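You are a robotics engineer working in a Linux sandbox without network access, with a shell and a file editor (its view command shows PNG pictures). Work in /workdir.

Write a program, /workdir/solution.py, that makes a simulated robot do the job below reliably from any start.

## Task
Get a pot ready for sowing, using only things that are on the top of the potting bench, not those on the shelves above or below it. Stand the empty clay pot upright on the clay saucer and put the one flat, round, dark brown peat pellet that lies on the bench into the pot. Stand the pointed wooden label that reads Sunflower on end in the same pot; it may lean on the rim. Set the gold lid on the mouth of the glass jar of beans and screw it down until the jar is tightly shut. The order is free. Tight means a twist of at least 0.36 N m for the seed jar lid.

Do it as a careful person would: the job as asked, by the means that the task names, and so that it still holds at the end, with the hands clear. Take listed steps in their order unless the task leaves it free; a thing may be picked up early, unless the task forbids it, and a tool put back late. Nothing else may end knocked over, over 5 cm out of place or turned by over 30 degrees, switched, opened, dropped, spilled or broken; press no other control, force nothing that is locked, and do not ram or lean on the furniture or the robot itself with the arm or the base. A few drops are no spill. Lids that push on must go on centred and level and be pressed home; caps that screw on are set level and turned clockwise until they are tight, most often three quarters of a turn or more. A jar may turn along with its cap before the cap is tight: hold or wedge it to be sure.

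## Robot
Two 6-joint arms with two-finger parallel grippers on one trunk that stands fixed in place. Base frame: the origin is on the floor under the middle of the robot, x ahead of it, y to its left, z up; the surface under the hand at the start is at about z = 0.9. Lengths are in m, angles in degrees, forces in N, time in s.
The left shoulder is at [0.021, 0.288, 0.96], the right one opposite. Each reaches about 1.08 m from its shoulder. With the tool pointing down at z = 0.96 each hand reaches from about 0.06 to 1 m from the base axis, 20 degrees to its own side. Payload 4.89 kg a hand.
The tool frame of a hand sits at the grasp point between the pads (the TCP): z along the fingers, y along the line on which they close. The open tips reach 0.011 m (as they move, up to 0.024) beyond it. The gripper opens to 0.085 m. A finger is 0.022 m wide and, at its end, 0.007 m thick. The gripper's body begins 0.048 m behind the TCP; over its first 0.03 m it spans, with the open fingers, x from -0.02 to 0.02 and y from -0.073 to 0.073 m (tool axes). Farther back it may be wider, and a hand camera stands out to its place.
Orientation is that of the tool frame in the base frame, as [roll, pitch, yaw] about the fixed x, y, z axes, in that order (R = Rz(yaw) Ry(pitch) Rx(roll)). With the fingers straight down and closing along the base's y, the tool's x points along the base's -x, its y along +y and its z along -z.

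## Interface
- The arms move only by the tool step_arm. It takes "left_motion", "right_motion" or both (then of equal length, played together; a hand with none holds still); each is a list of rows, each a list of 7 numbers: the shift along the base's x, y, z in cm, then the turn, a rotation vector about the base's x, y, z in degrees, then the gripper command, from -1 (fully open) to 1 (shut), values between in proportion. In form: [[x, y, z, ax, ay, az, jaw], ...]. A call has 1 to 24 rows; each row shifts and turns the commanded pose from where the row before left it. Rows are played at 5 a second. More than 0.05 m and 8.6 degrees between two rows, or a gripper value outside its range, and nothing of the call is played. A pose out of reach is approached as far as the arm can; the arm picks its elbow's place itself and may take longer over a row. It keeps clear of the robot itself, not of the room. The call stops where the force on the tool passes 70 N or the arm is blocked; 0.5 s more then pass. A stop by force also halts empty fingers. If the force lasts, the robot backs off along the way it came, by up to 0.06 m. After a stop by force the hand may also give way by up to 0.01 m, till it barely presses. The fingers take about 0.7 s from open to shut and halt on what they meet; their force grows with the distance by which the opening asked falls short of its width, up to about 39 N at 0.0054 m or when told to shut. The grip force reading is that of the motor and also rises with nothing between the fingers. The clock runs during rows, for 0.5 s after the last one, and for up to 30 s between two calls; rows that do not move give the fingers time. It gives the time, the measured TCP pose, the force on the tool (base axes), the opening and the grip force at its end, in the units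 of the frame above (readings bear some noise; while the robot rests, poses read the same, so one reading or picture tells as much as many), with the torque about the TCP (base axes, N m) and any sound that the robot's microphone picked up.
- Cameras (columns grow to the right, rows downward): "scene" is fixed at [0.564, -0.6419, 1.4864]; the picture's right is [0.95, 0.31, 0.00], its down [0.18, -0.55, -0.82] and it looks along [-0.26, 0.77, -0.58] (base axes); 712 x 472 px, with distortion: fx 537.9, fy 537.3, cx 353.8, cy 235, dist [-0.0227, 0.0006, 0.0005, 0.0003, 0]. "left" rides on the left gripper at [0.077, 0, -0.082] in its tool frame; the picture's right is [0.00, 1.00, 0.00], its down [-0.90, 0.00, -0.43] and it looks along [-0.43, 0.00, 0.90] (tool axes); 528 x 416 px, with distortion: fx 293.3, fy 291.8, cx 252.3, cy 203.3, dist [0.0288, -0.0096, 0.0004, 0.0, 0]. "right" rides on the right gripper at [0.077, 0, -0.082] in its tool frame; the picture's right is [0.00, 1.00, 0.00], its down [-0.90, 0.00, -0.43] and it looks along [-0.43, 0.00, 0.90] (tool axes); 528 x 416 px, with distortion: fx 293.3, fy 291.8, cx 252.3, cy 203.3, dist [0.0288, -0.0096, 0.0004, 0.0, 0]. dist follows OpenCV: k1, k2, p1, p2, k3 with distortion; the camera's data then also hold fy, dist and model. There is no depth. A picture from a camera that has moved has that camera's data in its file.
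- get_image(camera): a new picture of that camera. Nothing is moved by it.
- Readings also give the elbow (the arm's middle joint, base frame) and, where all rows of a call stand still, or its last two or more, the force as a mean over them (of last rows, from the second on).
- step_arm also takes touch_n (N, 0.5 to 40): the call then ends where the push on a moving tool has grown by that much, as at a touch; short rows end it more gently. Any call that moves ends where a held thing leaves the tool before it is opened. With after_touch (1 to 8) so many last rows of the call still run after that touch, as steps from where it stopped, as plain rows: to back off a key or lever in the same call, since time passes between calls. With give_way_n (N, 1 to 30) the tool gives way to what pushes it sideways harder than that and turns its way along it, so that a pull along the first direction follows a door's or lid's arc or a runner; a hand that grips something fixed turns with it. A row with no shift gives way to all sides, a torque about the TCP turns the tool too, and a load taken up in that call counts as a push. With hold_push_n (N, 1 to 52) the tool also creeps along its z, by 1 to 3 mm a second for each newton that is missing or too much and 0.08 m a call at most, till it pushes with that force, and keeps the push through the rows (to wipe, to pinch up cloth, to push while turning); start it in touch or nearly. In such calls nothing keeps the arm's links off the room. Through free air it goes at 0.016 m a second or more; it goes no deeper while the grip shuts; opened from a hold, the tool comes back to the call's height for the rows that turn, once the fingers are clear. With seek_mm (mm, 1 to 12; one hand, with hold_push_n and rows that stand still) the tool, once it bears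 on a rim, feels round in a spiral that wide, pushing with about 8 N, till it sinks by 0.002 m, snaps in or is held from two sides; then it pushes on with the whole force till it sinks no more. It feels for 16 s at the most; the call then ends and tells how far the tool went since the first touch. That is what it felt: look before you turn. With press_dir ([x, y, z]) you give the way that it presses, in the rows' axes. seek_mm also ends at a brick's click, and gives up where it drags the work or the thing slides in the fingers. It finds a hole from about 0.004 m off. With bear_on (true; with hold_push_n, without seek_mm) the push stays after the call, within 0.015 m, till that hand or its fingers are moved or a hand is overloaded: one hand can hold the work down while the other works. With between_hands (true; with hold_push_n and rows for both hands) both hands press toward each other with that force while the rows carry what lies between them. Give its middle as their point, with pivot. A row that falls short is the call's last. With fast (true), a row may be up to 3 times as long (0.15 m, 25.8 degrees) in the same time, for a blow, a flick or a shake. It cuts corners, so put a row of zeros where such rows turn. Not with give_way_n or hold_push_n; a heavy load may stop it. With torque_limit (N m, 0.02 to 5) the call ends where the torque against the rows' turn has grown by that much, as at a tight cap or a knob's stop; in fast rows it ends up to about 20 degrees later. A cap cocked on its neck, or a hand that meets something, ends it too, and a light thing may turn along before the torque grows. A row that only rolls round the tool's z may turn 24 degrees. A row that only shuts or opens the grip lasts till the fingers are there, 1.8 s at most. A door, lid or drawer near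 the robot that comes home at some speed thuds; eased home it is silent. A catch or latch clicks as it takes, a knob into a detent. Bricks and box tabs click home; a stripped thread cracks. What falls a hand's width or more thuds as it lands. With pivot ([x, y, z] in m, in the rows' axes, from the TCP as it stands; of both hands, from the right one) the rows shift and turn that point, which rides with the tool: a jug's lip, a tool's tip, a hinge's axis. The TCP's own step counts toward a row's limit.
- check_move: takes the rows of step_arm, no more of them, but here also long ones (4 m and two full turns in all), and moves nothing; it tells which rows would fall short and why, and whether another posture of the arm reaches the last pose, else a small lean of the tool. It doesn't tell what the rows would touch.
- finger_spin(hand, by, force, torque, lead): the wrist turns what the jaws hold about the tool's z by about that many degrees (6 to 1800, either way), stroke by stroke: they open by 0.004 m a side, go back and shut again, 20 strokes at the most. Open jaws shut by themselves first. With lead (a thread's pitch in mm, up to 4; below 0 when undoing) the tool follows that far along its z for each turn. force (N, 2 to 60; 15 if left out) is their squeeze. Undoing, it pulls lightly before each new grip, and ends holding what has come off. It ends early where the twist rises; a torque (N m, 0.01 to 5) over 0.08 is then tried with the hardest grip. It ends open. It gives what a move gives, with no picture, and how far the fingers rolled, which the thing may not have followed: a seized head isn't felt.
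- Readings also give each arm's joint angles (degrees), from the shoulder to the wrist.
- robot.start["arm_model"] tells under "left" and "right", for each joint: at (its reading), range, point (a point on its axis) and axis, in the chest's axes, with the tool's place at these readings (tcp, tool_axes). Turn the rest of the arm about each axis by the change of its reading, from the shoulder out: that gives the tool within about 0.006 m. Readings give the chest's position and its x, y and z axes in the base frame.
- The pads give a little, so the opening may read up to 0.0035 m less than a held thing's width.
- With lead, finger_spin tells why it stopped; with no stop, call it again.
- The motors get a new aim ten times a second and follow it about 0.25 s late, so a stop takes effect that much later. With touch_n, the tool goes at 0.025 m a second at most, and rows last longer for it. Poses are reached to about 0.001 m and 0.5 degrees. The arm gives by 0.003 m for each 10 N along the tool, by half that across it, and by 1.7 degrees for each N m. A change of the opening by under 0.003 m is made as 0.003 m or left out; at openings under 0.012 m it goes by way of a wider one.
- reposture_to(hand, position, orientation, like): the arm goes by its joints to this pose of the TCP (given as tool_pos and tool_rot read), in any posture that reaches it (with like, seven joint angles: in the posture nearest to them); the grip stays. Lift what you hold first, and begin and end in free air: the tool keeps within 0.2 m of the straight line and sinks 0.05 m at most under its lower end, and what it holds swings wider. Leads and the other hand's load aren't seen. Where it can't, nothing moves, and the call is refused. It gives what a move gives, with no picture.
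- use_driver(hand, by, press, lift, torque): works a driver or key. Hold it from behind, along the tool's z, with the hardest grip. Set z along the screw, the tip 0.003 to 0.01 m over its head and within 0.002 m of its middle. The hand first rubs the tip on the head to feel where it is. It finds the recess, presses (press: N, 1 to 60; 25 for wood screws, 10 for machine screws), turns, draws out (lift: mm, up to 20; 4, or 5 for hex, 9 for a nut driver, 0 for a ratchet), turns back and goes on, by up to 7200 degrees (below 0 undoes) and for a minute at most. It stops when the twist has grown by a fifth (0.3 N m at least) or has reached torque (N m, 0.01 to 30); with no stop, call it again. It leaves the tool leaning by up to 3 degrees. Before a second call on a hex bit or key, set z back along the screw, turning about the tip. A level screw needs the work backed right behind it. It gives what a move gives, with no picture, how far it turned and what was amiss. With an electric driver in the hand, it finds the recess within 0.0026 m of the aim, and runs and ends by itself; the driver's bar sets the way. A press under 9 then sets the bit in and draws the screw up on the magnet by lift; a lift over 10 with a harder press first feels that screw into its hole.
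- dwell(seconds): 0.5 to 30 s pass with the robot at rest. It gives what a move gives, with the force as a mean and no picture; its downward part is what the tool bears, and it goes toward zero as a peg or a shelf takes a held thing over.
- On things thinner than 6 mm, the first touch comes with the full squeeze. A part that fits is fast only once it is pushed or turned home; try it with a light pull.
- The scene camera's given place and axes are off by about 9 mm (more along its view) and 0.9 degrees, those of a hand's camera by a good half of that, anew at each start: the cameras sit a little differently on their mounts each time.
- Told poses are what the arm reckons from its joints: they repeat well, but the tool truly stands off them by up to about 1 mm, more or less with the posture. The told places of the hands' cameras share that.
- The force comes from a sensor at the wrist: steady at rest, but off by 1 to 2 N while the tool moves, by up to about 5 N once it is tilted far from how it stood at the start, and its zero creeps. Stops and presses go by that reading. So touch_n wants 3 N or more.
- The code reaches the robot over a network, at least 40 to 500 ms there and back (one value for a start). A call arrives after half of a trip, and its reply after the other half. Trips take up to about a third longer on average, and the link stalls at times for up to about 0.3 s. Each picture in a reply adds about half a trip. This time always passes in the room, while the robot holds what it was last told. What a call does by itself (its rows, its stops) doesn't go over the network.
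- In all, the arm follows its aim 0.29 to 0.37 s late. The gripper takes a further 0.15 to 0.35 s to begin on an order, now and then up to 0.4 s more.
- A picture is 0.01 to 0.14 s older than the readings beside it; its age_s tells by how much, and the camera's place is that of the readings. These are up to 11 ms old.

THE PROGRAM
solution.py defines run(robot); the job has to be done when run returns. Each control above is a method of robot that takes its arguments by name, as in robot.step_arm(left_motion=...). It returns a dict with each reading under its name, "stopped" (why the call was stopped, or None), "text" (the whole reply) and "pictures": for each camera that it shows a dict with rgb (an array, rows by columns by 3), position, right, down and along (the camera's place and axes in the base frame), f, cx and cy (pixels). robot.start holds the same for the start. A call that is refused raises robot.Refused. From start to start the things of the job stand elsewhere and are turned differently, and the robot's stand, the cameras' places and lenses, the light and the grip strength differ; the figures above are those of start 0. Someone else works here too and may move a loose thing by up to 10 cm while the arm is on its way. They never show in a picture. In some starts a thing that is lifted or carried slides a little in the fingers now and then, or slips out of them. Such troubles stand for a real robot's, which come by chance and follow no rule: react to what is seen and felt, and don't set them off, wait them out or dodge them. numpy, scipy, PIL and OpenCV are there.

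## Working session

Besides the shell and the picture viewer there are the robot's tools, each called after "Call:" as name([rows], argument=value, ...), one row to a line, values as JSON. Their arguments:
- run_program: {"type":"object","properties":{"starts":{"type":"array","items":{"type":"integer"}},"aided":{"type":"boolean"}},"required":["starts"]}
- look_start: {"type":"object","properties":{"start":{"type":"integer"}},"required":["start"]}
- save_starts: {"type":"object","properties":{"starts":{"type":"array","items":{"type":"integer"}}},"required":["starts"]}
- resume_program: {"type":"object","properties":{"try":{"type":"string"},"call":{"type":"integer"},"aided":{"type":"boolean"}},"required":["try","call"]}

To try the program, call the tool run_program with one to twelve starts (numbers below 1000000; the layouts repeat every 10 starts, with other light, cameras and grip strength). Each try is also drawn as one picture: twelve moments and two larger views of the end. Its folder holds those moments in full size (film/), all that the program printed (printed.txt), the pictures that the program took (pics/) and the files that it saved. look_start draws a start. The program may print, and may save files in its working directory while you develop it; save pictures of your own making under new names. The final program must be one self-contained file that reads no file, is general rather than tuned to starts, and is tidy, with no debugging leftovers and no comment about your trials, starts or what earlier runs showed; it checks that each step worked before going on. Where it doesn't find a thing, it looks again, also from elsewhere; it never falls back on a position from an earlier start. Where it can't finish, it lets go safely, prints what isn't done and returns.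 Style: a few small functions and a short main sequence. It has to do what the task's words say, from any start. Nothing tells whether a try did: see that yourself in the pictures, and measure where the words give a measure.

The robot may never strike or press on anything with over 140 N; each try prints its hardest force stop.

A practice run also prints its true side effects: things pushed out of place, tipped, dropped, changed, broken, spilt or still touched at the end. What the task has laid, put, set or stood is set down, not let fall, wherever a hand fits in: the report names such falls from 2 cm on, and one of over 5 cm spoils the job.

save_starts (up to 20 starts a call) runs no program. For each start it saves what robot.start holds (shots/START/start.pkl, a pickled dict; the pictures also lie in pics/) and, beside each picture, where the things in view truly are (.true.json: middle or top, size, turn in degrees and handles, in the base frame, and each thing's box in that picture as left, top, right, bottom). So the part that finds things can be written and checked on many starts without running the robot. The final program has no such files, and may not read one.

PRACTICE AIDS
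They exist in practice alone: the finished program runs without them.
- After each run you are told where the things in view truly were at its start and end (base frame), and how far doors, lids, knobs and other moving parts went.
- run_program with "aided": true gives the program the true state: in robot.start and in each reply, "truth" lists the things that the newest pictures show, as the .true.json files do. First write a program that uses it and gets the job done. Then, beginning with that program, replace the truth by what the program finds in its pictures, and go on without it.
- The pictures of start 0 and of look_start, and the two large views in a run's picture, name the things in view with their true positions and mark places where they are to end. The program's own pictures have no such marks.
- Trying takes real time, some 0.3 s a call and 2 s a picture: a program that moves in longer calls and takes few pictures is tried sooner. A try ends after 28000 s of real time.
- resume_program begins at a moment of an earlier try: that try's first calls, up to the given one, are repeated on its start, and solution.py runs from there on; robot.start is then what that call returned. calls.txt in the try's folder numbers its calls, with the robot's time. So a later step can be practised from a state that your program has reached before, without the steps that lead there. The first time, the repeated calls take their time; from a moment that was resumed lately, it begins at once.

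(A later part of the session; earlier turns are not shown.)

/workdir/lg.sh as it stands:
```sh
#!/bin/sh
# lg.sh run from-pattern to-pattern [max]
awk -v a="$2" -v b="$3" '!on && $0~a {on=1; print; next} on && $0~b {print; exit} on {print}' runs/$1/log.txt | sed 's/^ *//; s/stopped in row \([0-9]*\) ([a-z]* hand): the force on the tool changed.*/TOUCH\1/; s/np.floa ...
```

Call:
run_program(starts=[30,31,32,33,34,35,36,37,38,39], aided=true)

```text
start 30: the program ran to its end; ended at 368 s after 282 calls; force stops 0; side effects: none; picture: runs/019_start30/film.png
truly, at the start (base frame, m): clay pot middle [0.355, -0.059, 0.937], turned -105.0 degrees; clay saucer middle [0.583, -0.063, 0.907], turned 156.0 degrees; peat pellet middle [0.458, 0.039, 0.904], turned -153.0 degrees; plant label middle [0.401, -0.202, 0.901], turned -90.0 degrees; seed jar middle [0.547, 0.082, 0.944], turned -62.0 degrees; seed jar lid middle [0.45, 0.25, 0.906], turned 180.0 degrees; plant label middle [0.797, -0.34, 1.361], turned -93.0 degrees; peat pellet middle [0.774, 0.108, 1.364], turned -90.0 degrees; garden trowel middle [0.477, -0.381, 0.913], turned -172.0 degrees; heat mat dial middle [0.712, 0.258, 0.94], turned to -60.0 degrees (shut -60.0, open 60.0); peat pellet middle [0.782, 0.059, 1.364], turned -94.0 degrees; seedling tray middle [0.46, 0.47, 0.934], turned 180.0 degrees; peat pellet middle [0.826, 0.108, 1.364], turned -89.0 degrees; plant label middle [0.87, -0.221, 1.361], turned -92.0 degrees; bag sealer press arm middle [0.704, -0.55, 1.065], turned to -32.0 degrees (shut -32.0, open 0.0); peat pellet middle [0.772, 0.01, 1.364], turned -92.0 degrees
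truly, at the end (base frame, m): clay pot middle [0.584, -0.064, 0.942], turned -120.0 degrees; clay saucer middle [0.583, -0.063, 0.907], turned 156.0 degrees; plant label middle [0.597, -0.058, 0.96], turned 12.0 degrees; seed jar middle [0.549, 0.08, 0.944], turned -62.0 degrees; garden trowel middle [0.477, -0.381, 0.913], turned -172.0 degrees; seedling tray middle [0.46, 0.47, 0.934], turned 180.0 degrees; seed chest thyme drawer middle [0.314, -0.722, 1.158], slid to 0.0 (shut 0.0, open 0.125); seed pouch middle [0.43, -0.58, 0.901], its own corners [[0.466, -0.512, 0.9], [0.382, -0.519, 0.9], [0.393, -0.649, 0.9], [0.478, -0.641, 0.9]], 100% lying open; seed chest cosmos drawer middle [0.314, -0.722, 1.23], slid to -0.0 (shut 0.0, open 0.125); seed chest radish drawer middle [0.418, -0.722, 1.158], slid to 0.0 (shut 0.0, open 0.125); seed chest chili drawer middle [0.418, -0.722, 1.23], slid to 0.0 (shut 0.0, open 0.125); seed chest marigold drawer middle [0.418, -0.722, 1.302], slid to -0.0 (shut 0.0, open 0.125); hand brush middle [0.519, -0.67, 0.939], turned 180.0 degrees; seed chest cornflower drawer middle [0.522, -0.722, 1.158], slid to 0.0 (shut 0.0, open 0.125); seed chest sunflower drawer middle [0.522, -0.722, 1.23], slid to -0.0 (shut 0.0, open 0.125); seed chest tomato drawer middle [0.522, -0.722, 1.302], slid to 0.0 (shut 0.0, open 0.125)
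truly, parts that move: heat mat dial turns from -60 (shut) to 60 (open) degrees: -60 at the start, -60 to -60 on the way, -60 at the end; bag sealer press arm turns from -32 (shut) to 0 (open) degrees: -32 at the start, -32 to -32 on the way, -32 at the end; seed chest thyme drawer slides from 0 (shut) to 125 (open) mm: 0 at the start, 0 to 0 on the way, 0 at the end; seed chest cosmos drawer slides from 0 (shut) to 125 (open) mm: -0 at the start, -0 to -0 on the way, -0 at the end; seed chest radish drawer slides from 0 (shut) to 125 (open) mm: 0 at the start, 0 to 0 on the way, 0 at the end; seed chest chili drawer slides from 0 (shut) to 125 (open) mm: 0 at the start, 0 to 0 on the way, 0 at the end; seed chest lavender drawer slides from 0 (shut) to 125 (open) mm: -0 at the start, -0 to -0 on the way, -0 at the end; seed chest marigold drawer slides from 0 (shut) to 125 (open) mm: -0 at the start, -0 to -0 on the way, -0 at the end
Done.
calls 282 pics 38 real 738 cpu 32

start 31: the program ran to its end; ended at 353 s after 296 calls; force stops 0; side effects: none; picture: runs/019_start31/film.png
truly, at the start (base frame, m): clay pot middle [0.319, -0.152, 0.937], turned -49.0 degrees; clay saucer middle [0.678, 0.051, 0.907], turned -108.0 degrees; peat pellet middle [0.601, -0.06, 0.904], turned -12.0 degrees; plant label middle [0.556, -0.304, 0.901], turned 149.0 degrees; seed jar middle [0.461, -0.095, 0.944], turned 11.0 degrees; seed jar lid middle [0.4, 0.2, 0.906], turned -180.0 degrees; heat mat dial middle [0.662, 0.208, 0.94], turned to -60.0 degrees (shut -60.0, open 60.0); garden trowel middle [0.428, -0.43, 0.913], turned -172.0 degrees; spider plant middle [0.739, -0.223, 0.975], turned -180.0 degrees; bag sealer press arm middle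 [0.654, -0.6, 1.065], turned to -32.0 degrees (shut -32.0, open 0.0); heat mat middle [0.68, 0.348, 0.916], turned -90.0 degrees; seedling tray middle [0.41, 0.42, 0.934], turned -180.0 degrees; bag sealer middle [0.66, -0.54, 0.945], turned 180.0 degrees; heat mat plug middle [0.89, 0.15, 1.1], turned -90.0 degrees
truly, at the end (base frame, m): clay pot middle [0.678, 0.05, 0.942], turned -50.0 degrees; clay saucer middle [0.678, 0.051, 0.907], turned -108.0 degrees; plant label middle [0.676, 0.064, 0.96], turned 116.0 degrees; seed jar middle [0.461, -0.094, 0.944], turned 11.0 degrees; seedling tray middle [0.41, 0.42, 0.934], turned -180.0 degrees; garden trowel middle [0.428, -0.43, 0.913], turned -172.0 degrees; seed pouch middle [0.38, -0.63, 0.901], its own corners [[0.417, -0.562, 0.9], [0.332, -0.569, 0.9], [0.343, -0.698, 0.9], [0.428, -0.691, 0.9]], 100% lying open; seed jar lid middle [0.461, -0.094, 0.985], turned 105.0 degrees; hand brush middle [0.47, -0.72, 0.939], turned -180.0 degrees; heat mat dial middle [0.662, 0.208, 0.94], turned to -60.0 degrees (shut -60.0, open 60.0); bag sealer middle [0.66, -0.54, 0.945], turned 180.0 degrees; heat mat middle [0.68, 0.348, 0.916], turned -90.0 degrees; plant label middle [0.718, -0.271, 1.361], turned -91.0 degrees
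truly, parts that move: heat mat dial turns from -60 (shut) to 60 (open) degrees: -60 at the start, -60 to -60 on the way, -60 at the end; bag sealer press arm turns from -32 (shut) to 0 (open) degrees: -32 at the start, -32 to -32 on the way, -32 at the end
Done.
calls 296 pics 39 real 698 cpu 34

start 32: the program ran to its end; ended at 357 s after 281 calls; force stops 0; side effects: none; picture: runs/019_start32/film.png
truly, at the start (base frame, m): clay pot middle [0.406, 0.022, 0.937], turned -81.0 degrees; clay saucer middle [0.649, 0.083, 0.907], turned 159.0 degrees; peat pellet middle [0.512, -0.067, 0.904], turned 32.0 degrees; plant label middle [0.394, -0.173, 0.901], turned -180.0 degrees; seed jar middle [0.358, 0.219, 0.944], turned 127.0 degrees; seed jar lid middle [0.45, 0.3, 0.906], turned 180.0 degrees; garden trowel middle [0.478, -0.33, 0.913], turned -172.0 degrees; bag sealer press arm middle [0.704, -0.5, 1.065], turned to -32.0 degrees (shut -32.0, open 0.0); heat mat dial middle [0.712, 0.308, 0.94], turned to -60.0 degrees (shut -60.0, open 60.0); seedling tray middle [0.46, 0.52, 0.934], turned 180.0 degrees; seed chest sunflower drawer middle [0.522, -0.671, 1.23], slid to -0.0 (shut 0.0, open 0.125); seed chest cornflower drawer middle [0.522, -0.671, 1.158], slid to 0.0 (shut 0.0, open 0.125); bag sealer middle [0.71, -0.44, 0.945], turned 180.0 degrees; heat mat middle [0.73, 0.447, 0.916], turned -90.0 degrees; seed pouch middle [0.43, -0.53, 0.901], its own corners [[0.467, -0.462, 0.9], [0.382, -0.469, 0.9], [0.393, -0.598, 0.9], [0.478, -0.591, 0.9]], 100% lying open; seed chest chili drawer middle [0.418, -0.671, 1.23], slid to 0.0 (shut 0.0, open 0.125)
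truly, at the end (base frame, m): clay pot middle [0.649, 0.085, 0.942], turned -74.0 degrees; clay saucer middle [0.649, 0.083, 0.907], turned 159.0 degrees; plant label middle [0.659, 0.094, 0.96], turned 39.0 degrees; seed jar middle [0.36, 0.22, 0.944], turned 118.0 degrees; seed jar lid middle [0.36, 0.22, 0.985], turned 107.0 degrees; seed chest thyme drawer middle [0.314, -0.671, 1.158], slid to 0.0 (shut 0.0, open 0.125); garden trowel middle [0.478, -0.33, 0.913], turned -172.0 degrees; seed chest cosmos drawer middle [0.314, -0.671, 1.23], slid to -0.0 (shut 0.0, open 0.125); seed chest radish drawer middle [0.418, -0.671, 1.158], slid to 0.0 (shut 0.0, open 0.125); seed chest chili drawer middle [0.418, -0.671, 1.23], slid to 0.0 (shut 0.0, open 0.125); seedling tray middle [0.46, 0.52, 0.934], turned 180.0 degrees; seed pouch middle [0.43, -0.53, 0.901], its own corners [[0.467, -0.462, 0.9], [0.382, -0.469, 0.9], [0.393, -0.598, 0.9], [0.478, -0.591, 0.9]], 100% lying open; seed packet middle [0.418, -0.702, 1.145], turned -180.0 degrees; seed chest cornflower drawer middle [0.522, -0.671, 1.158], slid to 0.0 (shut 0.0, open 0.125); seed chest sunflower drawer middle [0.522, -0.671, 1.23], slid to -0.0 (shut 0.0, open 0.125); hand brush middle [0.52, -0.62, 0.939], turned 180.0 degrees
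truly, parts that move: bag sealer press arm turns from -32 (shut) to 0 (open) degrees: -32 at the start, -32 to -32 on the way, -32 at the end; heat mat dial turns from -60 (shut) to 60 (open) degrees: -60 at the start, -60 to -60 on the way, -60 at the end; seed chest sunflower drawer slides from 0 (shut) to 125 (open) mm: -0 at the start, -0 to -0 on the way, -0 at the end; seed chest cornflower drawer slides from 0 (shut) to 125 (open) mm: 0 at the start, 0 to 0 on the way, 0 at the end; seed chest chili drawer slides from 0 (shut) to 125 (open) mm: 0 at the start, 0 to 0 on the way, 0 at the end; seed chest thyme drawer slides from 0 (shut) to 125 (open) mm: 0 at the start, 0 to 0 on the way, 0 at the end; seed chest cosmos drawer slides from 0 (shut) to 125 (open) mm: -0 at the start, -0 to -0 on the way, -0 at the end; seed chest radish drawer slides from 0 (shut) to 125 (open) mm: 0 at the start, 0 to 0 on the way, 0 at the end
Done.
calls 281 pics 39 real 758 cpu 32

start 33: the program ran to its end; ended at 368 s after 295 calls; force stops 0; side effects: none; picture: runs/019_start33/film.png
truly, at the start (base frame, m): clay pot middle [0.414, -0.109, 0.937], turned 147.0 degrees; clay saucer middle [0.633, -0.019, 0.907], turned -17.0 degrees; peat pellet middle [0.482, -0.212, 0.904], turned -131.0 degrees; plant label middle [0.574, -0.244, 0.901], turned -110.0 degrees; seed jar middle [0.485, 0.026, 0.944], turned -142.0 degrees; seed jar lid middle [0.5, 0.25, 0.906], turned 180.0 degrees; garden trowel middle [0.527, -0.381, 0.913], turned -172.0 degrees; heat mat dial middle [0.762, 0.258, 0.94], turned to -60.0 degrees (shut -60.0, open 60.0); bag sealer press arm middle [0.754, -0.55, 1.065], turned to -32.0 degrees (shut -32.0, open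 0.0)
truly, at the end (base frame, m): clay pot middle [0.633, -0.018, 0.942], turned 150.0 degrees; clay saucer middle [0.633, -0.019, 0.907], turned -17.0 degrees; peat pellet middle [0.633, -0.018, 0.915], turned -113.0 degrees; plant label middle [0.647, -0.013, 0.961], turned 13.0 degrees; seed jar middle [0.485, 0.025, 0.944], turned -141.0 degrees; garden trowel middle [0.527, -0.381, 0.913], turned -172.0 degrees; seedling tray middle [0.51, 0.47, 0.934], turned 180.0 degrees; seed chest thyme drawer middle [0.364, -0.722, 1.158], slid to 0.0 (shut 0.0, open 0.125); seed pouch middle [0.48, -0.58, 0.901], its own corners [[0.516, -0.512, 0.9], [0.432, -0.519, 0.9], [0.443, -0.649, 0.9], [0.528, -0.641, 0.9]], 100% lying open; seed chest radish drawer middle [0.468, -0.722, 1.158], slid to 0.0 (shut 0.0, open 0.125); seed packet middle [0.468, -0.752, 1.145], turned -180.0 degrees; hand brush middle [0.569, -0.67, 0.939], turned 180.0 degrees; seed chest cornflower drawer middle [0.572, -0.722, 1.158], slid to 0.0 (shut 0.0, open 0.125); seed chest sunflower drawer middle [0.572, -0.722, 1.23], slid to -0.0 (shut 0.0, open 0.125); seed jar lid middle [0.485, 0.025, 0.985], turned 128.0 degrees
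truly, parts that move: heat mat dial turns from -60 (shut) to 60 (open) degrees: -60 at the start, -60 to -60 on the way, -60 at the end; bag sealer press arm turns from -32 (shut) to 0 (open) degrees: -32 at the start, -32 to -32 on the way, -32 at the end; seed chest radish drawer slides from 0 (shut) to 125 (open) mm: 0 at the start, 0 to 0 on the way, 0 at the end; seed chest cornflower drawer slides from 0 (shut) to 125 (open) mm: 0 at the start, 0 to 0 on the way, 0 at the end; seed chest sunflower drawer slides from 0 (shut) to 125 (open) mm: -0 at the start, -0 to -0 on the way, -0 at the end; seed chest thyme drawer slides from 0 (shut) to 125 (open) mm: 0 at the start, 0 to 0 on the way, 0 at the end
Done.
calls 295 pics 39 real 718 cpu 34

start 34: the program ran to its end; ended at 340 s after 286 calls; force stops 0; side effects: none; picture: runs/019_start34/film.png
truly, at the start (base frame, m): clay pot middle [0.351, -0.097, 0.937], turned -2.0 degrees; clay saucer middle [0.596, -0.189, 0.907], turned 29.0 degrees; peat pellet middle [0.381, -0.175, 0.904], turned -76.0 degrees; plant label middle [0.376, -0.326, 0.901], turned 177.0 degrees; seed jar middle [0.519, -0.017, 0.944], turned 128.0 degrees; seed jar lid middle [0.45, 0.2, 0.906], turned 180.0 degrees; garden trowel middle [0.477, -0.431, 0.913], turned -172.0 degrees; bag sealer press arm middle [0.704, -0.6, 1.065], turned to -32.0 degrees (shut -32.0, open 0.0); heat mat dial middle [0.712, 0.208, 0.94], turned to -60.0 degrees (shut -60.0, open 60.0); bag sealer middle [0.71, -0.54, 0.945], turned 180.0 degrees; seed pouch middle [0.43, -0.63, 0.901], its own corners [[0.466, -0.562, 0.9], [0.382, -0.569, 0.9], [0.393, -0.699, 0.9], [0.478, -0.691, 0.9]], 100% lying open;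 seedling tray middle [0.46, 0.42, 0.934], turned 180.0 degrees; spider plant middle [0.789, -0.223, 0.975], turned 180.0 degrees; hand brush middle [0.519, -0.72, 0.939], turned 180.0 degrees; heat mat middle [0.73, 0.347, 0.916], turned -90.0 degrees
truly, at the end (base frame, m): clay pot middle [0.595, -0.188, 0.942], turned -10.0 degrees; clay saucer middle [0.596, -0.189, 0.907], turned 29.0 degrees; plant label middle [0.607, -0.187, 0.959], turned -5.0 degrees; seed jar middle [0.518, -0.017, 0.944], turned 130.0 degrees; seedling tray middle [0.46, 0.42, 0.934], turned 180.0 degrees; garden trowel middle [0.477, -0.431, 0.913], turned -172.0 degrees; seed pouch middle [0.43, -0.63, 0.901], its own corners [[0.466, -0.562, 0.9], [0.382, -0.569, 0.9], [0.393, -0.699, 0.9], [0.478, -0.691, 0.9]], 100% lying open; hand brush middle [0.519, -0.72, 0.939], turned 180.0 degrees
truly, parts that move: bag sealer press arm turns from -32 (shut) to 0 (open) degrees: -32 at the start, -32 to -32 on the way, -32 at the end; heat mat dial turns from -60 (shut) to 60 (open) degrees: -60 at the start, -60 to -60 on the way, -60 at the end
Done.
calls 286 pics 39 real 715 cpu 33

start 35: the program ran to its end; ended at 384 s after 341 calls; force stops 0; side effects: none; picture: runs/019_start35/film.png
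truly, at the start (base frame, m): clay pot middle [0.394, -0.115, 0.937], turned -115.0 degrees; clay saucer middle [0.592, -0.043, 0.907], turned 3.0 degrees; peat pellet middle [0.467, 0.079, 0.904], turned -149.0 degrees; plant label middle [0.388, -0.222, 0.901], turned 136.0 degrees; seed jar middle [0.559, 0.086, 0.944], turned 109.0 degrees; seed jar lid middle [0.45, 0.25, 0.906], turned 180.0 degrees; garden trowel middle [0.477, -0.381, 0.913], turned -172.0 degrees; heat mat dial middle [0.712, 0.258, 0.94], turned to -60.0 degrees (shut -60.0, open 60.0)
truly, at the end (base frame, m): clay pot middle [0.591, -0.041, 0.942], turned -152.0 degrees; clay saucer middle [0.592, -0.043, 0.907], turned 3.0 degrees; plant label middle [0.605, -0.042, 0.962], turned 0.0 degrees; seed jar middle [0.559, 0.086, 0.944], turned 111.0 degrees; garden trowel middle [0.477, -0.381, 0.913], turned -172.0 degrees; seedling tray middle [0.46, 0.47, 0.934], turned 180.0 degrees; seed pouch middle [0.43, -0.58, 0.901], its own corners [[0.466, -0.512, 0.9], [0.382, -0.519, 0.9], [0.393, -0.649, 0.9], [0.478, -0.641, 0.9]], 100% lying open; hand brush middle [0.519, -0.67, 0.939], turned 180.0 degrees; seed jar lid middle [0.559, 0.086, 0.985], turned -22.0 degrees
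truly, parts that move: heat mat dial turns from -60 (shut) to 60 (open) degrees: -60 at the start, -60 to -60 on the way, -60 at the end; bag sealer press arm turns from -32 (shut) to 0 (open) degrees: -32 at the start, -32 to -32 on the way, -32 at the end
Setback: stopped in row 6 (right hand): the held thing left the tool; the commanded pose is now the measured one
Done.
calls 341 pics 47 real 761 cpu 36

start 36: the program ran to its end; ended at 853 s after 565 calls; force stops 0; side effects: none; picture: runs/019_start36/film.png
truly, at the start (base frame, m): clay pot middle [0.395, -0.245, 0.937], turned -134.0 degrees; clay saucer middle [0.41, 0.038, 0.907], turned 81.0 degrees; peat pellet middle [0.583, -0.199, 0.904], turned 142.0 degrees; plant label middle [0.641, -0.284, 0.901], turned 88.0 degrees; seed jar middle [0.582, 0.135, 0.944], turned 107.0 degrees; peat pellet middle [0.774, 0.108, 1.364], turned -90.0 degrees; seed jar lid middle [0.45, 0.25, 0.906], turned -180.0 degrees; plant label middle [0.768, -0.221, 1.361], turned -91.0 degrees; peat pellet middle [0.782, 0.059, 1.364], turned -94.0 degrees; heat mat dial middle [0.712, 0.258, 0.94], turned to -60.0 degrees (shut -60.0, open 60.0); plant label middle [0.797, -0.339, 1.361], turned -93.0 degrees; garden trowel middle [0.478, -0.38, 0.913], turned -172.0 degrees; peat pellet middle [0.772, 0.011, 1.364], turned -92.0 degrees; plant label middle [0.804, -0.221, 1.361], turned -87.0 degrees; peat pellet middle [0.826, 0.108, 1.364], turned -89.0 degrees; peat pellet middle [0.831, 0.059, 1.364], turned -93.0 degrees
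truly, at the end (base frame, m): clay pot middle [0.409, 0.038, 0.942], turned -131.0 degrees; clay saucer middle [0.41, 0.038, 0.907], turned 81.0 degrees; peat pellet middle [0.41, 0.038, 0.915], turned 152.0 degrees; plant label middle [0.456, -0.015, 0.901], turned 73.0 degrees; seed jar middle [0.582, 0.135, 0.944], turned 107.0 degrees; garden trowel middle [0.478, -0.38, 0.913], turned -172.0 degrees; seedling tray middle [0.46, 0.47, 0.934], turned -180.0 degrees; seed chest thyme drawer middle [0.314, -0.721, 1.158], slid to 0.0 (shut 0.0, open 0.125); seed pouch middle [0.43, -0.58, 0.901], its own corners [[0.467, -0.512, 0.9], [0.382, -0.519, 0.9], [0.393, -0.648, 0.9], [0.478, -0.641, 0.9]], 100% lying open; seed chest cosmos drawer middle [0.314, -0.721, 1.23], slid to -0.0 (shut 0.0, open 0.125); seed chest chili drawer middle [0.418, -0.721, 1.23], slid to 0.0 (shut 0.0, open 0.125); seed chest marigold drawer middle [0.418, -0.721, 1.302], slid to -0.0 (shut 0.0, open 0.125); hand brush middle [0.52, -0.67, 0.939], turned -180.0 degrees; seed jar lid middle [0.582, 0.135, 0.985], turned 174.0 degrees; seed chest tomato drawer middle [0.522, -0.721, 1.302], slid to 0.0 (shut 0.0, open 0.125); bag sealer press arm middle [0.704, -0.55, 1.065], turned to -32.0 degrees (shut -32.0, open 0.0)
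truly, parts that move: heat mat dial turns from -60 (shut) to 60 (open) degrees: -60 at the start, -60 to -60 on the way, -60 at the end; seed chest thyme drawer slides from 0 (shut) to 125 (open) mm: 0 at the start, 0 to 0 on the way, 0 at the end; seed chest cosmos drawer slides from 0 (shut) to 125 (open) mm: -0 at the start, -0 to -0 on the way, -0 at the end; seed chest chili drawer slides from 0 (shut) to 125 (open) mm: 0 at the start, 0 to 0 on the way, 0 at the end; seed chest marigold drawer slides from 0 (shut) to 125 (open) mm: -0 at the start, -0 to -0 on the way, -0 at the end; seed chest tomato drawer slides from 0 (shut) to 125 (open) mm: 0 at the start, 0 to 0 on the way, 0 at the end; bag sealer press arm turns from -32 (shut) to 0 (open) degrees: -32 at the start, -32 to -32 on the way, -32 at the end
Setback: stopped in row 6 (right hand): the held thing left the tool; the commanded pose is now the measured one
Setback: stopped in row 4 (right hand): the held thing left the tool; the commanded pose is now the measured one
Setback: stopped in row 3 (right hand): the held thing left the tool; the commanded pose is now the measured one
Setback: the label is not to be seen
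Setback: the label is not to be seen
Setback: the label is not to be seen
Setback: the label is not to be seen
Not in place: label.
calls 565 pics 108 real 1513 cpu 74

start 37: the program ran to its end; ended at 376 s after 322 calls; force stops 0; side effects: none; picture: runs/019_start37/film.png
truly, at the start (base frame, m): clay pot middle [0.485, 0.014, 0.937], turned 160.0 degrees; clay saucer middle [0.62, -0.03, 0.907], turned 180.0 degrees; peat pellet middle [0.385, -0.2, 0.904], turned -119.0 degrees; plant label middle [0.494, -0.152, 0.901], turned 71.0 degrees; seed jar middle [0.652, 0.165, 0.944], turned -50.0 degrees; seed jar lid middle [0.45, 0.3, 0.906], turned 180.0 degrees; peat pellet middle [0.774, 0.158, 1.364], turned -90.0 degrees; peat pellet middle [0.782, 0.109, 1.364], turned -94.0 degrees; heat mat dial middle [0.712, 0.308, 0.94], turned to -60.0 degrees (shut -60.0, open 60.0); peat pellet middle [0.772, 0.06, 1.364], turned -92.0 degrees; peat pellet middle [0.826, 0.158, 1.364], turned -89.0 degrees; peat pellet middle [0.831, 0.109, 1.364], turned -93.0 degrees; peat pellet middle [0.825, 0.06, 1.364], turned -93.0 degrees; peat pellet middle [0.825, 0.06, 1.373], turned -91.0 degrees; heat mat middle [0.73, 0.447, 0.916], turned -90.0 degrees; seedling tray middle [0.46, 0.52, 0.934], turned 180.0 degrees
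truly, at the end (base frame, m): clay pot middle [0.62, -0.031, 0.942], turned 160.0 degrees; clay saucer middle [0.62, -0.03, 0.907], turned 180.0 degrees; plant label middle [0.603, -0.062, 0.98], turned 29.0 degrees; seed jar middle [0.653, 0.165, 0.944], turned -53.0 degrees; garden trowel middle [0.477, -0.331, 0.913], turned -172.0 degrees; seedling tray middle [0.46, 0.52, 0.934], turned 180.0 degrees; seed pouch middle [0.43, -0.53, 0.901], its own corners [[0.466, -0.462, 0.9], [0.382, -0.469, 0.9], [0.393, -0.599, 0.9], [0.478, -0.591, 0.9]], 100% lying open; hand brush middle [0.519, -0.62, 0.939], turned 180.0 degrees; seed jar lid middle [0.653, 0.165, 0.985], turned -56.0 degrees; heat mat dial middle [0.712, 0.308, 0.94], turned to -60.0 degrees (shut -60.0, open 60.0); bag sealer middle [0.71, -0.44, 0.945], turned 180.0 degrees
truly, parts that move: heat mat dial turns from -60 (shut) to 60 (open) degrees: -60 at the start, -60 to -60 on the way, -60 at the end; bag sealer press arm turns from -32 (shut) to 0 (open) degrees: -32 at the start, -32 to -32 on the way, -32 at the end
Setback: stopped in row 5 (right hand): the held thing left the tool; the commanded pose is now the measured one
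Done.
calls 322 pics 41 real 778 cpu 37

start 38: the program ran to its end; ended at 437 s after 313 calls; force stops 0; side effects: clay saucer was pushed out of place; picture: runs/019_start38/film.png
truly, at the start (base frame, m): clay pot middle [0.44, -0.197, 0.937], turned 122.0 degrees; clay saucer middle [0.643, -0.198, 0.907], turned -9.0 degrees; peat pellet middle [0.595, -0.066, 0.904], turned -96.0 degrees; plant label middle [0.535, -0.239, 0.901], turned -82.0 degrees; seed jar middle [0.71, 0.093, 0.944], turned 107.0 degrees; seed jar lid middle [0.5, 0.25, 0.906], turned 180.0 degrees; garden trowel middle [0.527, -0.381, 0.913], turned -172.0 degrees; plant label middle [0.818, -0.221, 1.361], turned -91.0 degrees; bag sealer press arm middle [0.754, -0.55, 1.065], turned to -32.0 degrees (shut -32.0, open 0.0); seed chest chili drawer middle [0.468, -0.722, 1.23], slid to 0.0 (shut 0.0, open 0.125); seed chest marigold drawer middle [0.468, -0.722, 1.302], slid to -0.0 (shut 0.0, open 0.125); seed chest sunflower drawer middle [0.572, -0.722, 1.23], slid to -0.0 (shut 0.0, open 0.125); seed chest radish drawer middle [0.468, -0.722, 1.158], slid to 0.0 (shut 0.0, open 0.125); seed chest tomato drawer middle [0.572, -0.722, 1.302], slid to 0.0 (shut 0.0, open 0.125); seed chest cornflower drawer middle [0.572, -0.722, 1.158], slid to 0.0 (shut 0.0, open 0.125); peat pellet middle [0.822, 0.01, 1.364], turned -92.0 degrees
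truly, at the end (base frame, m): clay pot middle [0.716, -0.224, 0.942], turned -40.0 degrees; clay saucer middle [0.715, -0.223, 0.907], turned -28.0 degrees; plant label middle [0.729, -0.227, 0.959], turned -33.0 degrees; seed jar middle [0.711, 0.095, 0.944], turned 98.0 degrees; garden trowel middle [0.527, -0.381, 0.913], turned -172.0 degrees; seedling tray middle [0.51, 0.47, 0.934], turned 180.0 degrees; seed chest thyme drawer middle [0.364, -0.722, 1.158], slid to 0.0 (shut 0.0, open 0.125); seed chest cosmos drawer middle [0.364, -0.722, 1.23], slid to -0.0 (shut 0.0, open 0.125); seed pouch middle [0.48, -0.58, 0.901], its own corners [[0.516, -0.512, 0.9], [0.432, -0.519, 0.9], [0.443, -0.649, 0.9], [0.528, -0.641, 0.9]], 100% lying open; seed chest radish drawer middle [0.468, -0.722, 1.158], slid to 0.0 (shut 0.0, open 0.125); seed chest lavender drawer middle [0.364, -0.722, 1.302], slid to -0.0 (shut 0.0, open 0.125); seed chest chili drawer middle [0.468, -0.722, 1.23], slid to 0.0 (shut 0.0, open 0.125); seed chest marigold drawer middle [0.468, -0.722, 1.302], slid to -0.0 (shut 0.0, open 0.125); hand brush middle [0.569, -0.67, 0.939], turned 180.0 degrees; seed chest cornflower drawer middle [0.572, -0.722, 1.158], slid to 0.0 (shut 0.0, open 0.125); seed chest sunflower drawer middle [0.572, -0.722, 1.23], slid to -0.0 (shut 0.0, open 0.125)
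truly, parts that move: bag sealer press arm turns from -32 (shut) to 0 (open) degrees: -32 at the start, -32 to -32 on the way, -32 at the end; seed chest chili drawer slides from 0 (shut) to 125 (open) mm: 0 at the start, 0 to 0 on the way, 0 at the end; seed chest marigold drawer slides from 0 (shut) to 125 (open) mm: -0 at the start, -0 to -0 on the way, -0 at the end; seed chest sunflower drawer slides from 0 (shut) to 125 (open) mm: -0 at the start, -0 to -0 on the way, -0 at the end; seed chest radish drawer slides from 0 (shut) to 125 (open) mm: 0 at the start, 0 to 0 on the way, 0 at the end; seed chest tomato drawer slides from 0 (shut) to 125 (open) mm: 0 at the start, 0 to 0 on the way, 0 at the end; seed chest cornflower drawer slides from 0 (shut) to 125 (open) mm: 0 at the start, 0 to 0 on the way, 0 at the end; seed chest thyme drawer slides from 0 (shut) to 125 (open) mm: 0 at the start, 0 to 0 on the way, 0 at the end
Done.
calls 313 pics 42 real 867 cpu 36

start 39: the program ran to its end; ended at 309 s after 277 calls; force stops 0; side effects: none; picture: runs/019_start39/film.png
truly, at the start (base frame, m): clay pot middle [0.419, -0.111, 0.937], turned 23.0 degrees; clay saucer middle [0.577, -0.174, 0.907], turned -16.0 degrees; peat pellet middle [0.544, -0.026, 0.904], turned 71.0 degrees; plant label middle [0.582, -0.328, 0.901], turned -17.0 degrees; seed jar middle [0.756, 0.086, 0.944], turned 175.0 degrees; plant label middle [0.768, -0.271, 1.361], turned -91.0 degrees; plant label middle [0.804, -0.271, 1.361], turned -87.0 degrees; plant label middle [0.836, -0.271, 1.361], turned -89.0 degrees; peat pellet middle [0.772, -0.04, 1.364], turned -92.0 degrees; garden trowel middle [0.477, -0.431, 0.913], turned -172.0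 degrees; seed jar lid middle [0.45, 0.2, 0.906], turned 180.0 degrees; plant label middle [0.87, -0.271, 1.361], turned -92.0 degrees; peat pellet middle [0.782, 0.009, 1.364], turned -94.0 degrees; peat pellet middle [0.825, -0.04, 1.364], turned -93.0 degrees; peat pellet middle [0.825, -0.04, 1.373], turned -91.0 degrees; peat pellet middle [0.774, 0.058, 1.364], turned -90.0 degrees
truly, at the end (base frame, m): clay pot middle [0.417, -0.107, 0.937], turned 21.0 degrees; clay saucer middle [0.577, -0.174, 0.907], turned -16.0 degrees; peat pellet middle [0.544, -0.026, 0.904], turned 71.0 degrees; plant label middle [0.554, -0.286, 0.901], turned -22.0 degrees; seed jar middle [0.755, 0.087, 0.944], turned 174.0 degrees; seedling tray middle [0.46, 0.42, 0.934], turned 180.0 degrees; garden trowel middle [0.477, -0.431, 0.913], turned -172.0 degrees; seed pouch middle [0.43, -0.63, 0.901], its own corners [[0.466, -0.562, 0.9], [0.382, -0.569, 0.9], [0.393, -0.699, 0.9], [0.478, -0.691, 0.9]], 100% lying open; seed chest thyme drawer middle [0.314, -0.772, 1.158], slid to 0.0 (shut 0.0, open 0.125); seed chest cosmos drawer middle [0.314, -0.772, 1.23], slid to -0.0 (shut 0.0, open 0.125); seed chest radish drawer middle [0.418, -0.772, 1.158], slid to 0.0 (shut 0.0, open 0.125); seed chest chili drawer middle [0.418, -0.772, 1.23], slid to 0.0 (shut 0.0, open 0.125); hand brush middle [0.519, -0.72, 0.939], turned 180.0 degrees; seed chest cornflower drawer middle [0.522, -0.772, 1.158], slid to 0.0 (shut 0.0, open 0.125); seed chest sunflower drawer middle [0.522, -0.772, 1.23], slid to -0.0 (shut 0.0, open 0.125); bag sealer press arm middle [0.704, -0.6, 1.065], turned to -32.0 degrees (shut -32.0, open 0.0)
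truly, parts that move: seed chest thyme drawer slides from 0 (shut) to 125 (open) mm: 0 at the start, 0 to 0 on the way, 0 at the end; seed chest cosmos drawer slides from 0 (shut) to 125 (open) mm: -0 at the start, -0 to -0 on the way, -0 at the end; seed chest radish drawer slides from 0 (shut) to 125 (open) mm: 0 at the start, 0 to 0 on the way, 0 at the end; seed chest chili drawer slides from 0 (shut) to 125 (open) mm: 0 at the start, 0 to 0 on the way, 0 at the end; seed chest cornflower drawer slides from 0 (shut) to 125 (open) mm: 0 at the start, 0 to 0 on the way, 0 at the end; seed chest sunflower drawer slides from 0 (shut) to 125 (open) mm: -0 at the start, -0 to -0 on the way, -0 at the end; heat mat dial turns from -60 (shut) to 60 (open) degrees: -60 at the start, -60 to -60 on the way, -60 at the end; bag sealer press arm turns from -32 (shut) to 0 (open) degrees: -32 at the start, -32 to -32 on the way, -32 at the end
Setback: the fingers met something on their way to the pot
Setback: the fingers met something on their way to the pot
Setback: the fingers met something on their way to the pot
Setback: the fingers met something on their way to the pot
Setback: the fingers met something on their way to the pot
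Setback: the fingers met something on their way to the pot
Not in place: label, pellet, pot.
calls 277 pics 41 real 618 cpu 35
```

```bash
cd /workdir; echo == 39; W=170 ./lg.sh 019_start39 "> stand_pot" "> let_go" 60
```

```text
== 39
> stand_pot
#189 t234 l n4 [0.6138 0.1328 1.026] [-101.7 -0.] w 0.0852 F [0.1, -0.1, 0.2] Tz 0.01 
#191 t236 l n6 [0.4456 0.2525 1.1185] [-57.5 0.4] w 0.0852 F [0.3, -0.9, 0.1] Tz 0.01 
#193 t239 l n8 [0.3401 0.4008 1.1595] [0.3 -0.] w 0.0852 F [0.7, 0.0, -0.9] Tz -0.01 
> reach_for pot
> locate pot (0.0, 0.0)
#195 t241 r n8 [0.4192 -0.1027 1.0222] [50.2 -0.1] w 0.0848 F [-0.7, -0.3, -1.7] Tz 0.0 
#196 image 26
> notice pot
= seen pot [0.4126 -0.1067 0.9 0.] fit 0.88 seen 1.00 err [-6.4 4.3]
= seen pot [0.4126 -0.1067 0.9 0.] fit 0.88 seen 1.00 err [-6.4 4.3]
> locate pot (0.0, 0.0)
#198 t243 r n1 [0.4134 -0.1056 1.006] [50.2 -0.4] w 0.0848 F [-0.5, 0.6, -1.3] Tz 0.01 
#199 image 27
> notice pot
= seen pot [0.412 -0.1054 0.9 0.] fit 0.68 seen 0.91 err [-7. 5.6]
= seen pot [0.412 -0.1054 0.9 0.] fit 0.68 seen 0.91 err [-7. 5.6]
#201 t244 r n1 [0.4124 -0.1036 0.9937] [50.2 -0.4] w 0.0848 F [0.6, 0.6, -0.4] Tz 0.02 
#202 t246 r n8 {'touch_n': 4.0} [0.4127 -0.104 0.9848] [50.1 -0.4] w 0.0852 F [-1.4, -0.1, 0.3] Tz 0.0 TOUCH5
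! Setback the fingers met something on their way to the pot
! Setback the fingers met something on their way to the pot
> let_go
```

```bash
cd /workdir && echo == 38; grep -n "\* saucer" -B6 runs/019_start38/log.txt | sed 's/  */ /g' | cut -c1-150 | head -60
```

```text
== 38
115- * pot (0.442, -0.199, 0.9, 120.0, 0)
116- #100 t128 r n4 [ 0.4411 -0.2001 0.9967] [60.1 -0.1] w 0.0692 F [-0.5, 0.1, -1.9] Tz -0.02 
117- * pot (0.441, -0.2, 0.912, 120.0, 0)
118- > locate saucer (0.0, 0.04)
119- #102 t131 r n9 [ 0.6604 -0.1655 0.9971] [60.1 -0.1] w 0.0692 F [-1.1, 0.2, -1.6] Tz 0.01 
120- * pot (0.66, -0.166, 0.911, 120.0, 0)
121: * saucer (0.715, -0.222, 0.9, -28.0, 0)
122- #103 image 22
123- > notice saucer
124- #105 t135 r n10 [ 0.6602 -0.2037 1.0224] [-9.8 -0.1] w 0.0692 F [-0.5, 0.0, -1.7] Tz 0.01 
125- * pot (0.66, -0.204, 0.937, 50.0, 0)
126: * saucer (0.715, -0.223, 0.9, -28.0, 0)
```

```bash
cd /workdir && echo == 39; awk '/> calibrate/{n++} n==2' runs/019_start39/log.txt | head -42 | sed 's/^ *//; s/  */ /g' | cut -c1-130; grep -h "^ *= \[" runs/019_start3?/log.txt | head -20
```

```text
== 39
> calibrate ('label', 'saucer', 'pellet')
#55 t64 l n5 [0.437 0.2056 1.1267] [70.3 -0. ] w 0.0852 F [0.0, -0.3, 0.0] Tz -0.01 
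#57 t66 l n6 [0.386 0.3109 1.1434] [31.9 -0. ] w 0.0852 F [0.3, -1.1, 0.3] Tz 0.0 
#59 t68 l n5 [0.34 0.3999 1.16 ] [0.1 0. ] w 0.0852 F [-0.2, 0.1, 0.2] Tz 0.0 
#61 t70 r n7 [ 0.5794 -0.3195 1.0221] [ 0. -0.1] w 0.0852 F [-1.3, -0.4, -1.0] Tz 0.0 
#62 image 13
> notice label
= seen label [ 0.5801 -0.3207 0.9 163.037 ] fit 0.97 seen 1.00 err [-1.9 7.3]
#64 t72 r n2 [ 0.581 -0.3195 0.9651] [-0. 0.] w 0.0852 F [-0.4, 0.8, -0.4] Tz 0.0 
* label (0.564, -0.302, 0.9, -20.0, 0)
#65 image 14
* label (0.559, -0.294, 0.9, -22.0, 0)
> notice label
= seen label [ 0.56 -0.2895 0.9 158.8084] fit 0.97 seen 1.00 err [1. 4.5]
#67 t74 r n2 [ 0.593 -0.3148 1.0168] [0.9 0.1] w 0.0852 F [-1.1, 0.8, -1.3] Tz -0.02 
* label (0.554, -0.286, 0.9, -22.0, 0)
#69 t76 r n5 [ 0.5728 -0.2977 1.04 ] [-34.6 0.3] w 0.0852 F [0.0, 0.4, -1.0] Tz -0.01 
#71 t78 r n9 [ 0.5616 -0.2891 1.0222] [-100.3 -0. ] w 0.0852 F [-0.1, 0.3, -0.2] Tz 0.02 
#72 image 15
> notice label
= seen label [ 0.5612 -0.2852 0.9 157.8202] fit 0.97 seen 1.00 err [7.2 0.8]
#74 t84 r n24 [ 0.5614 -0.2836 1.0224] [77.8 0.1] w 0.0852 F [0.0, 0.1, -0.4] Tz 0.01 
#75 t86 r n3 [ 0.5614 -0.2839 1.0223] [100.1 0.1] w 0.0852 F [0.7, 0.3, -0.2] Tz 0.0 
#76 image 16
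> notice label
= seen label [ 0.5471 -0.2886 0.9 157.8613] fit 1.00 seen 1.00 err [-6.9 -2.6]
#78 t88 r n7 [ 0.5733 -0.2558 1.0228] [50.2 -0.1] w 0.0852 F [-0.9, -0.1, -1.1] Tz 0.0 
#79 image 17
> notice label
= seen label [ 0.5468 -0.2832 0.9 157.8345] fit 1.00 seen 1.00 err [-7.2 2.8]
#81 t91 r n7 [ 0.5472 -0.2816 1.0224] [0.1 0.1] w 0.0852 F [-0.1, 0.4, -1.2] Tz 0.0 
#82 image 18
> notice label
= seen label [ 0.5525 -0.2786 0.9 157.8247] fit 0.97 seen 1.00 err [-1.5 7.4]
= [ 0.0221 -0.0049 0.0037 0.0325 0.1371 -0.0192]
> locate pot
#84 t95 r n5 [ 0.4164 -0.1028 1.0224] [0.2 0.2] w 0.0852 F [0.3, -0.2, -0.7] Tz 0.0 
#85 image 19
> notice pot
= seen pot [ 0.4188 -0.104 0.9 0. ] fit 0.82 seen 1.00 err [-0.2 7. ]
= seen pot [ 0.4188 -0.104 0.9 0. ] fit 0.82 seen 1.00 err [-0.2 7. ]
> shut_jar
  = [ 0.0023  0.0005  0.0116 -0.0203  0.0019 -0.0066]
  = [-0.0001  0.0049 -0.0033 -0.0043  0.0083 -0.0218]
  = [-0.0006 -0.0003  0.0001  0.0105 -0.0039 -0.0051]
  = [-0.0002 -0.0075 -0.0034  0.0086  0.0088  0.002 ]
  = [ 0.0018 -0.0001 -0.0003  0.0027 -0.0065 -0.0013]
  = [ 0.0005  0.0033 -0.0025  0.0041  0.0089 -0.008 ]
  = [ 0.004   0.     -0.0026 -0.0009  0.0003 -0.0089]
  = [ 0.0004 -0.0012 -0.0078  0.001   0.0046 -0.0137]
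  = [-0.0003 -0.0024 -0.0027 -0.0026  0.0105 -0.0051]
  = [ 0.0015  0.001  -0.0041  0.0004  0.0028  0.0016]
  = [-0.0004  0.0046 -0.0106  0.0072  0.0044 -0.0092]
  = [ 0.0014 -0.003   0.0146 -0.0022  0.0061 -0.0118]
  = [-0.0034  0.0047  0.0003 -0.0043 -0.0006 -0.0009]
  = [ 0.0017 -0.0017  0.005  -0.0027 -0.0006  0.0078]
  = [-0.0005  0.0056 -0.0004  0.0068 -0.0113 -0.0069]
  = [-0.0028  0.0043 -0.0053 -0.0018 -0.0073  0.0043]
  = [ 0.0048  0.0028  0.0014 -0.0057 -0.0089  0.0111]
  = [ 0.0008  0.0012  0.0056 -0.0002 -0.004  -0.004 ]
  = [ 0.0007  0.0043 -0.0041  0.0004  0.0062 -0.0068]
  = [ 0.0221 -0.0049  0.0037  0.0325  0.1371 -0.0192]
```

```bash
cd /workdir && echo == 37; W=130 ./lg.sh 019_start37 "> close_on label" "zzz" 40;  echo == 36; grep -n "label (\|left the tool\|close_on label" runs/019_start36/log.txt | sed 's/  */ /g' | cut -c1-110 | head -50; echo == 35;  grep -n "label (\|left the tool\|close_on label" runs/019_start35/log.txt | sed 's/  */ /g' | cut -c1-110 | head -20
```

```text
== 37
> close_on label
#301 t353 r n1 [0.5057 -0.1199 0.924] [71.4 -0.3] w 0.0181 F [0.6, 0.0, 1.9] Tz 0.01 
* label (0.495, -0.153, 0.9, 72.0, 0)
#303 t355 r n3 [0.5059 -0.1201 0.9437] [71.3 -0.2] w 0.0181 F [-0.2, 0.0, -0.9] Tz 0.0 
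* label (0.496, -0.153, 0.919, 72.0, 0)
#305 t357 r n4 [0.5443 -0.0892 0.9914] [49.4 13.4] w 0.0181 F [0.0, 0.0, -0.9] Tz 0.01 
* label (0.527, -0.111, 0.947, 50.0, 14)
#307 t358 r n5 [0.5867 -0.0501 1.0734] [41.2 38.8] w 0.0181 F [-0.1, 0.8, -1.6] Tz -0.02 
* label (0.58, -0.057, 0.992, 41.0, 43)
#309 t360 r n6 [0.618 -0.0352 1.0848] [20.3 58.3] w 0.0084 F [-0.5, 3.5, -2.0] Tz -0.4 stopped in row 5 (right hand): the held thi
* label (0.603, -0.062, 0.979, 29.0, 0)
! Setback stopped in row 5 (right hand): the held thing left the tool; the commanded pose is now the measured one
> let_go
> let_go
> release [(0.618), (-0.0352), 0.9, 0.0]
#310 t362 r n1 [0.6181 -0.0349 1.0848] [20.3 58.3] w 0.0304 F [-0.4, 3.5, -2.2] Tz -0.39 
#312 t363 r n5 [0.5528 -0.0591 1.0887] [20.3 58.4] w 0.0304 F [0.2, 3.7, -2.0] Tz -0.39 
#313 t365 r n1 [0.5529 -0.0593 1.0886] [20.3 58.5] w 0.0848 F [0.1, 3.7, -2.0] Tz -0.39 
> check_contents label
> look_into_pot
> locate pot (-12.0, 0.058)
#315 t368 r n7 [0.5648 -0.0655 1.0737] [-18.1 34.6] w 0.0848 F [-0.3, 3.5, -1.2] Tz -0.26 
#317 t371 r n11 [0.5807 -0.0761 1.0532] [-87.5 1.1] w 0.0848 F [0.3, 0.1, -0.1] Tz 0.0 
#319 t372 r n3 [0.6092 -0.0877 1.052] [-99.8 -11.8] w 0.0848 F [-0.1, -1.0, -0.4] Tz 0.01 
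#320 image 40
> notice pot
= seen pot [0.6195 -0.0319 0.905 0.] fit 0.92 seen 1.00 err [-0.5 -0.9]
= seen pot [0.6195 -0.0319 0.905 0.] fit 0.92 seen 1.00 err [-0.5 -0.9]
= seen pot [0.6195 -0.0319 0.905 0.] fit 0.92 seen 1.00 err [-0.5 -0.9]
#322 t376 r n14 [0.3388 -0.3996 1.16] [-0.1 -0.] w 0.0848 F [0.6, 0.1, -0.5] Tz 0.01 
== 36
165: #134 t187 r n8 [ 0.5369 -0.0839 0.9444] [66.6 -4.4] w 0.0289 F [0.1, -0.4, -0.6] Tz 0.01 stopped in row 6
167: ! Setback stopped in row 6 (right hand): the held thing left the tool; the commanded pose is now the meas
168: ! Setback stopped in row 6 (right hand): the held thing left the tool; the commanded pose is now the meas
169: ! Setback stopped in row 6 (right hand): the held thing left the tool; the commanded pose is now the meas
414: > locate label (0.0, 0.0)
420: > locate label (0.0, 0.0)
430: > close_on label
432: * label (0.641, -0.284, 0.9, 89.0, 0)
434: * label (0.64, -0.284, 0.92, 88.0, 0)
436: * label (0.503, -0.144, 0.902, 92.0, 7)
437: #314 t460 r n9 [ 0.4718 -0.0562 0.9966] [80.8 21.1] w 0.01 F [0.1, -1.0, -0.2] Tz 0.01 stopped in row 4 (
438: * label (0.481, -0.103, 0.9, 84.0, 0)
439: ! Setback stopped in row 4 (right hand): the held thing left the tool; the commanded pose is now the meas
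480: > locate label (0.0, 0.0)
486: > locate label (0.0, 0.0)
496: > close_on label
498: * label (0.479, -0.103, 0.9, 81.0, 0)
500: * label (0.478, -0.103, 0.92, 82.0, 0)
502: * label (0.456, -0.054, 0.924, 65.0, 22)
503: #363 t529 r n5 [ 0.4503 -0.0026 1.031 ] [64.5 36. ] w 0.0092 F [-0.5, -2.1, -0.4] Tz 0.01 stopped in row 
504: * label (0.456, -0.015, 0.9, 73.0, 0)
505: ! Setback stopped in row 3 (right hand): the held thing left the tool; the commanded pose is now the meas
== 35
120: #106 t114 r n10 [ 0.5204 -0.0554 0.9967] [60.4 0. ] w 0.058 F [0.0, -0.3, 0.5] Tz 0.0 stopped in row 6 (r
122: ! Setback stopped in row 6 (right hand): the held thing left the tool; the commanded pose is now the meas
123: ! Setback stopped in row 6 (right hand): the held thing left the tool; the commanded pose is now the meas
442: > locate label (0.0, 0.0)
448: > locate label (0.0, 0.0)
458: > close_on label
460: * label (0.387, -0.223, 0.9, 135.0, 0)
462: * label (0.387, -0.223, 0.92, 135.0, 0)
464: * label (0.439, -0.139, 0.908, 75.0, 6)
466: * label (0.575, -0.053, 0.991, -5.0, 52)
468: * label (0.615, -0.041, 0.995, 1.0, 72)
471: * label (0.614, -0.042, 0.92, 1.0, 71)
474: * label (0.605, -0.042, 0.919, 0.0, 49)
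```

```bash
cd /workdir && cat t14.py; python3 t14.py 2>&1 | tail -5 | cut -c1-200
```

```text
# in-hand pose of what is held, per call
import glob,re,sys,ast,numpy as np
from data import S
H={'pot':0.037,'lid':0.006,'pellet':0.0045,'label':None}
for f in sorted(glob.glob(sys.argv[1]+'/log.txt')):
    held=None; pose={}; print(f); line=''
    for l in open(f):
        s=l.strip()
        m=re.match(r'#(\d+) t(\d+) ([lr]) n\d+ (\{.*?\})? ?\[(.*?)\] \[(.*?)\] w ([\d.]+)',s)
        if m: n=m[1]; side=m[3]; pose=np.array([float(v) for v in (m[5]+' '+m[6]).split()]); w=m[7]
        if s.startswith('> close_on'):
            if line: print(line)
            held=s.split()[-1]; line=f'  {held}:'
        if s.startswith('> release'): held=None
        m=re.match(r'\* (\w+) (\(.*\))',s)
        if m and m[1]==held:
            v=np.array(ast.literal_eval(m[2]),float)
            c=v[:3].copy()
            if held=='label': c[2]+=0.055*np.sin(np.radians(v[4]))+0.0015*np.cos(np.radians(v[4]))
            else: c[2]+=H[held]
            d=(c-pose[:3])@S.tool_axes(pose)*1000
            line+=f' #{n}({d[0]:.0f},{d[1]:.0f},{d[2]:.0f}|{v[4]-abs(pose[4]) if held=="label" else v[4]:.0f})'
    print(line)
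Traceback (most recent call last):
  File "/workdir/t14.py", line 5, in <module>
    for f in sorted(glob.glob(sys.argv[1]+'/log.txt')):
                              ~~~~~~~~^^^
IndexError: list index out of range
```

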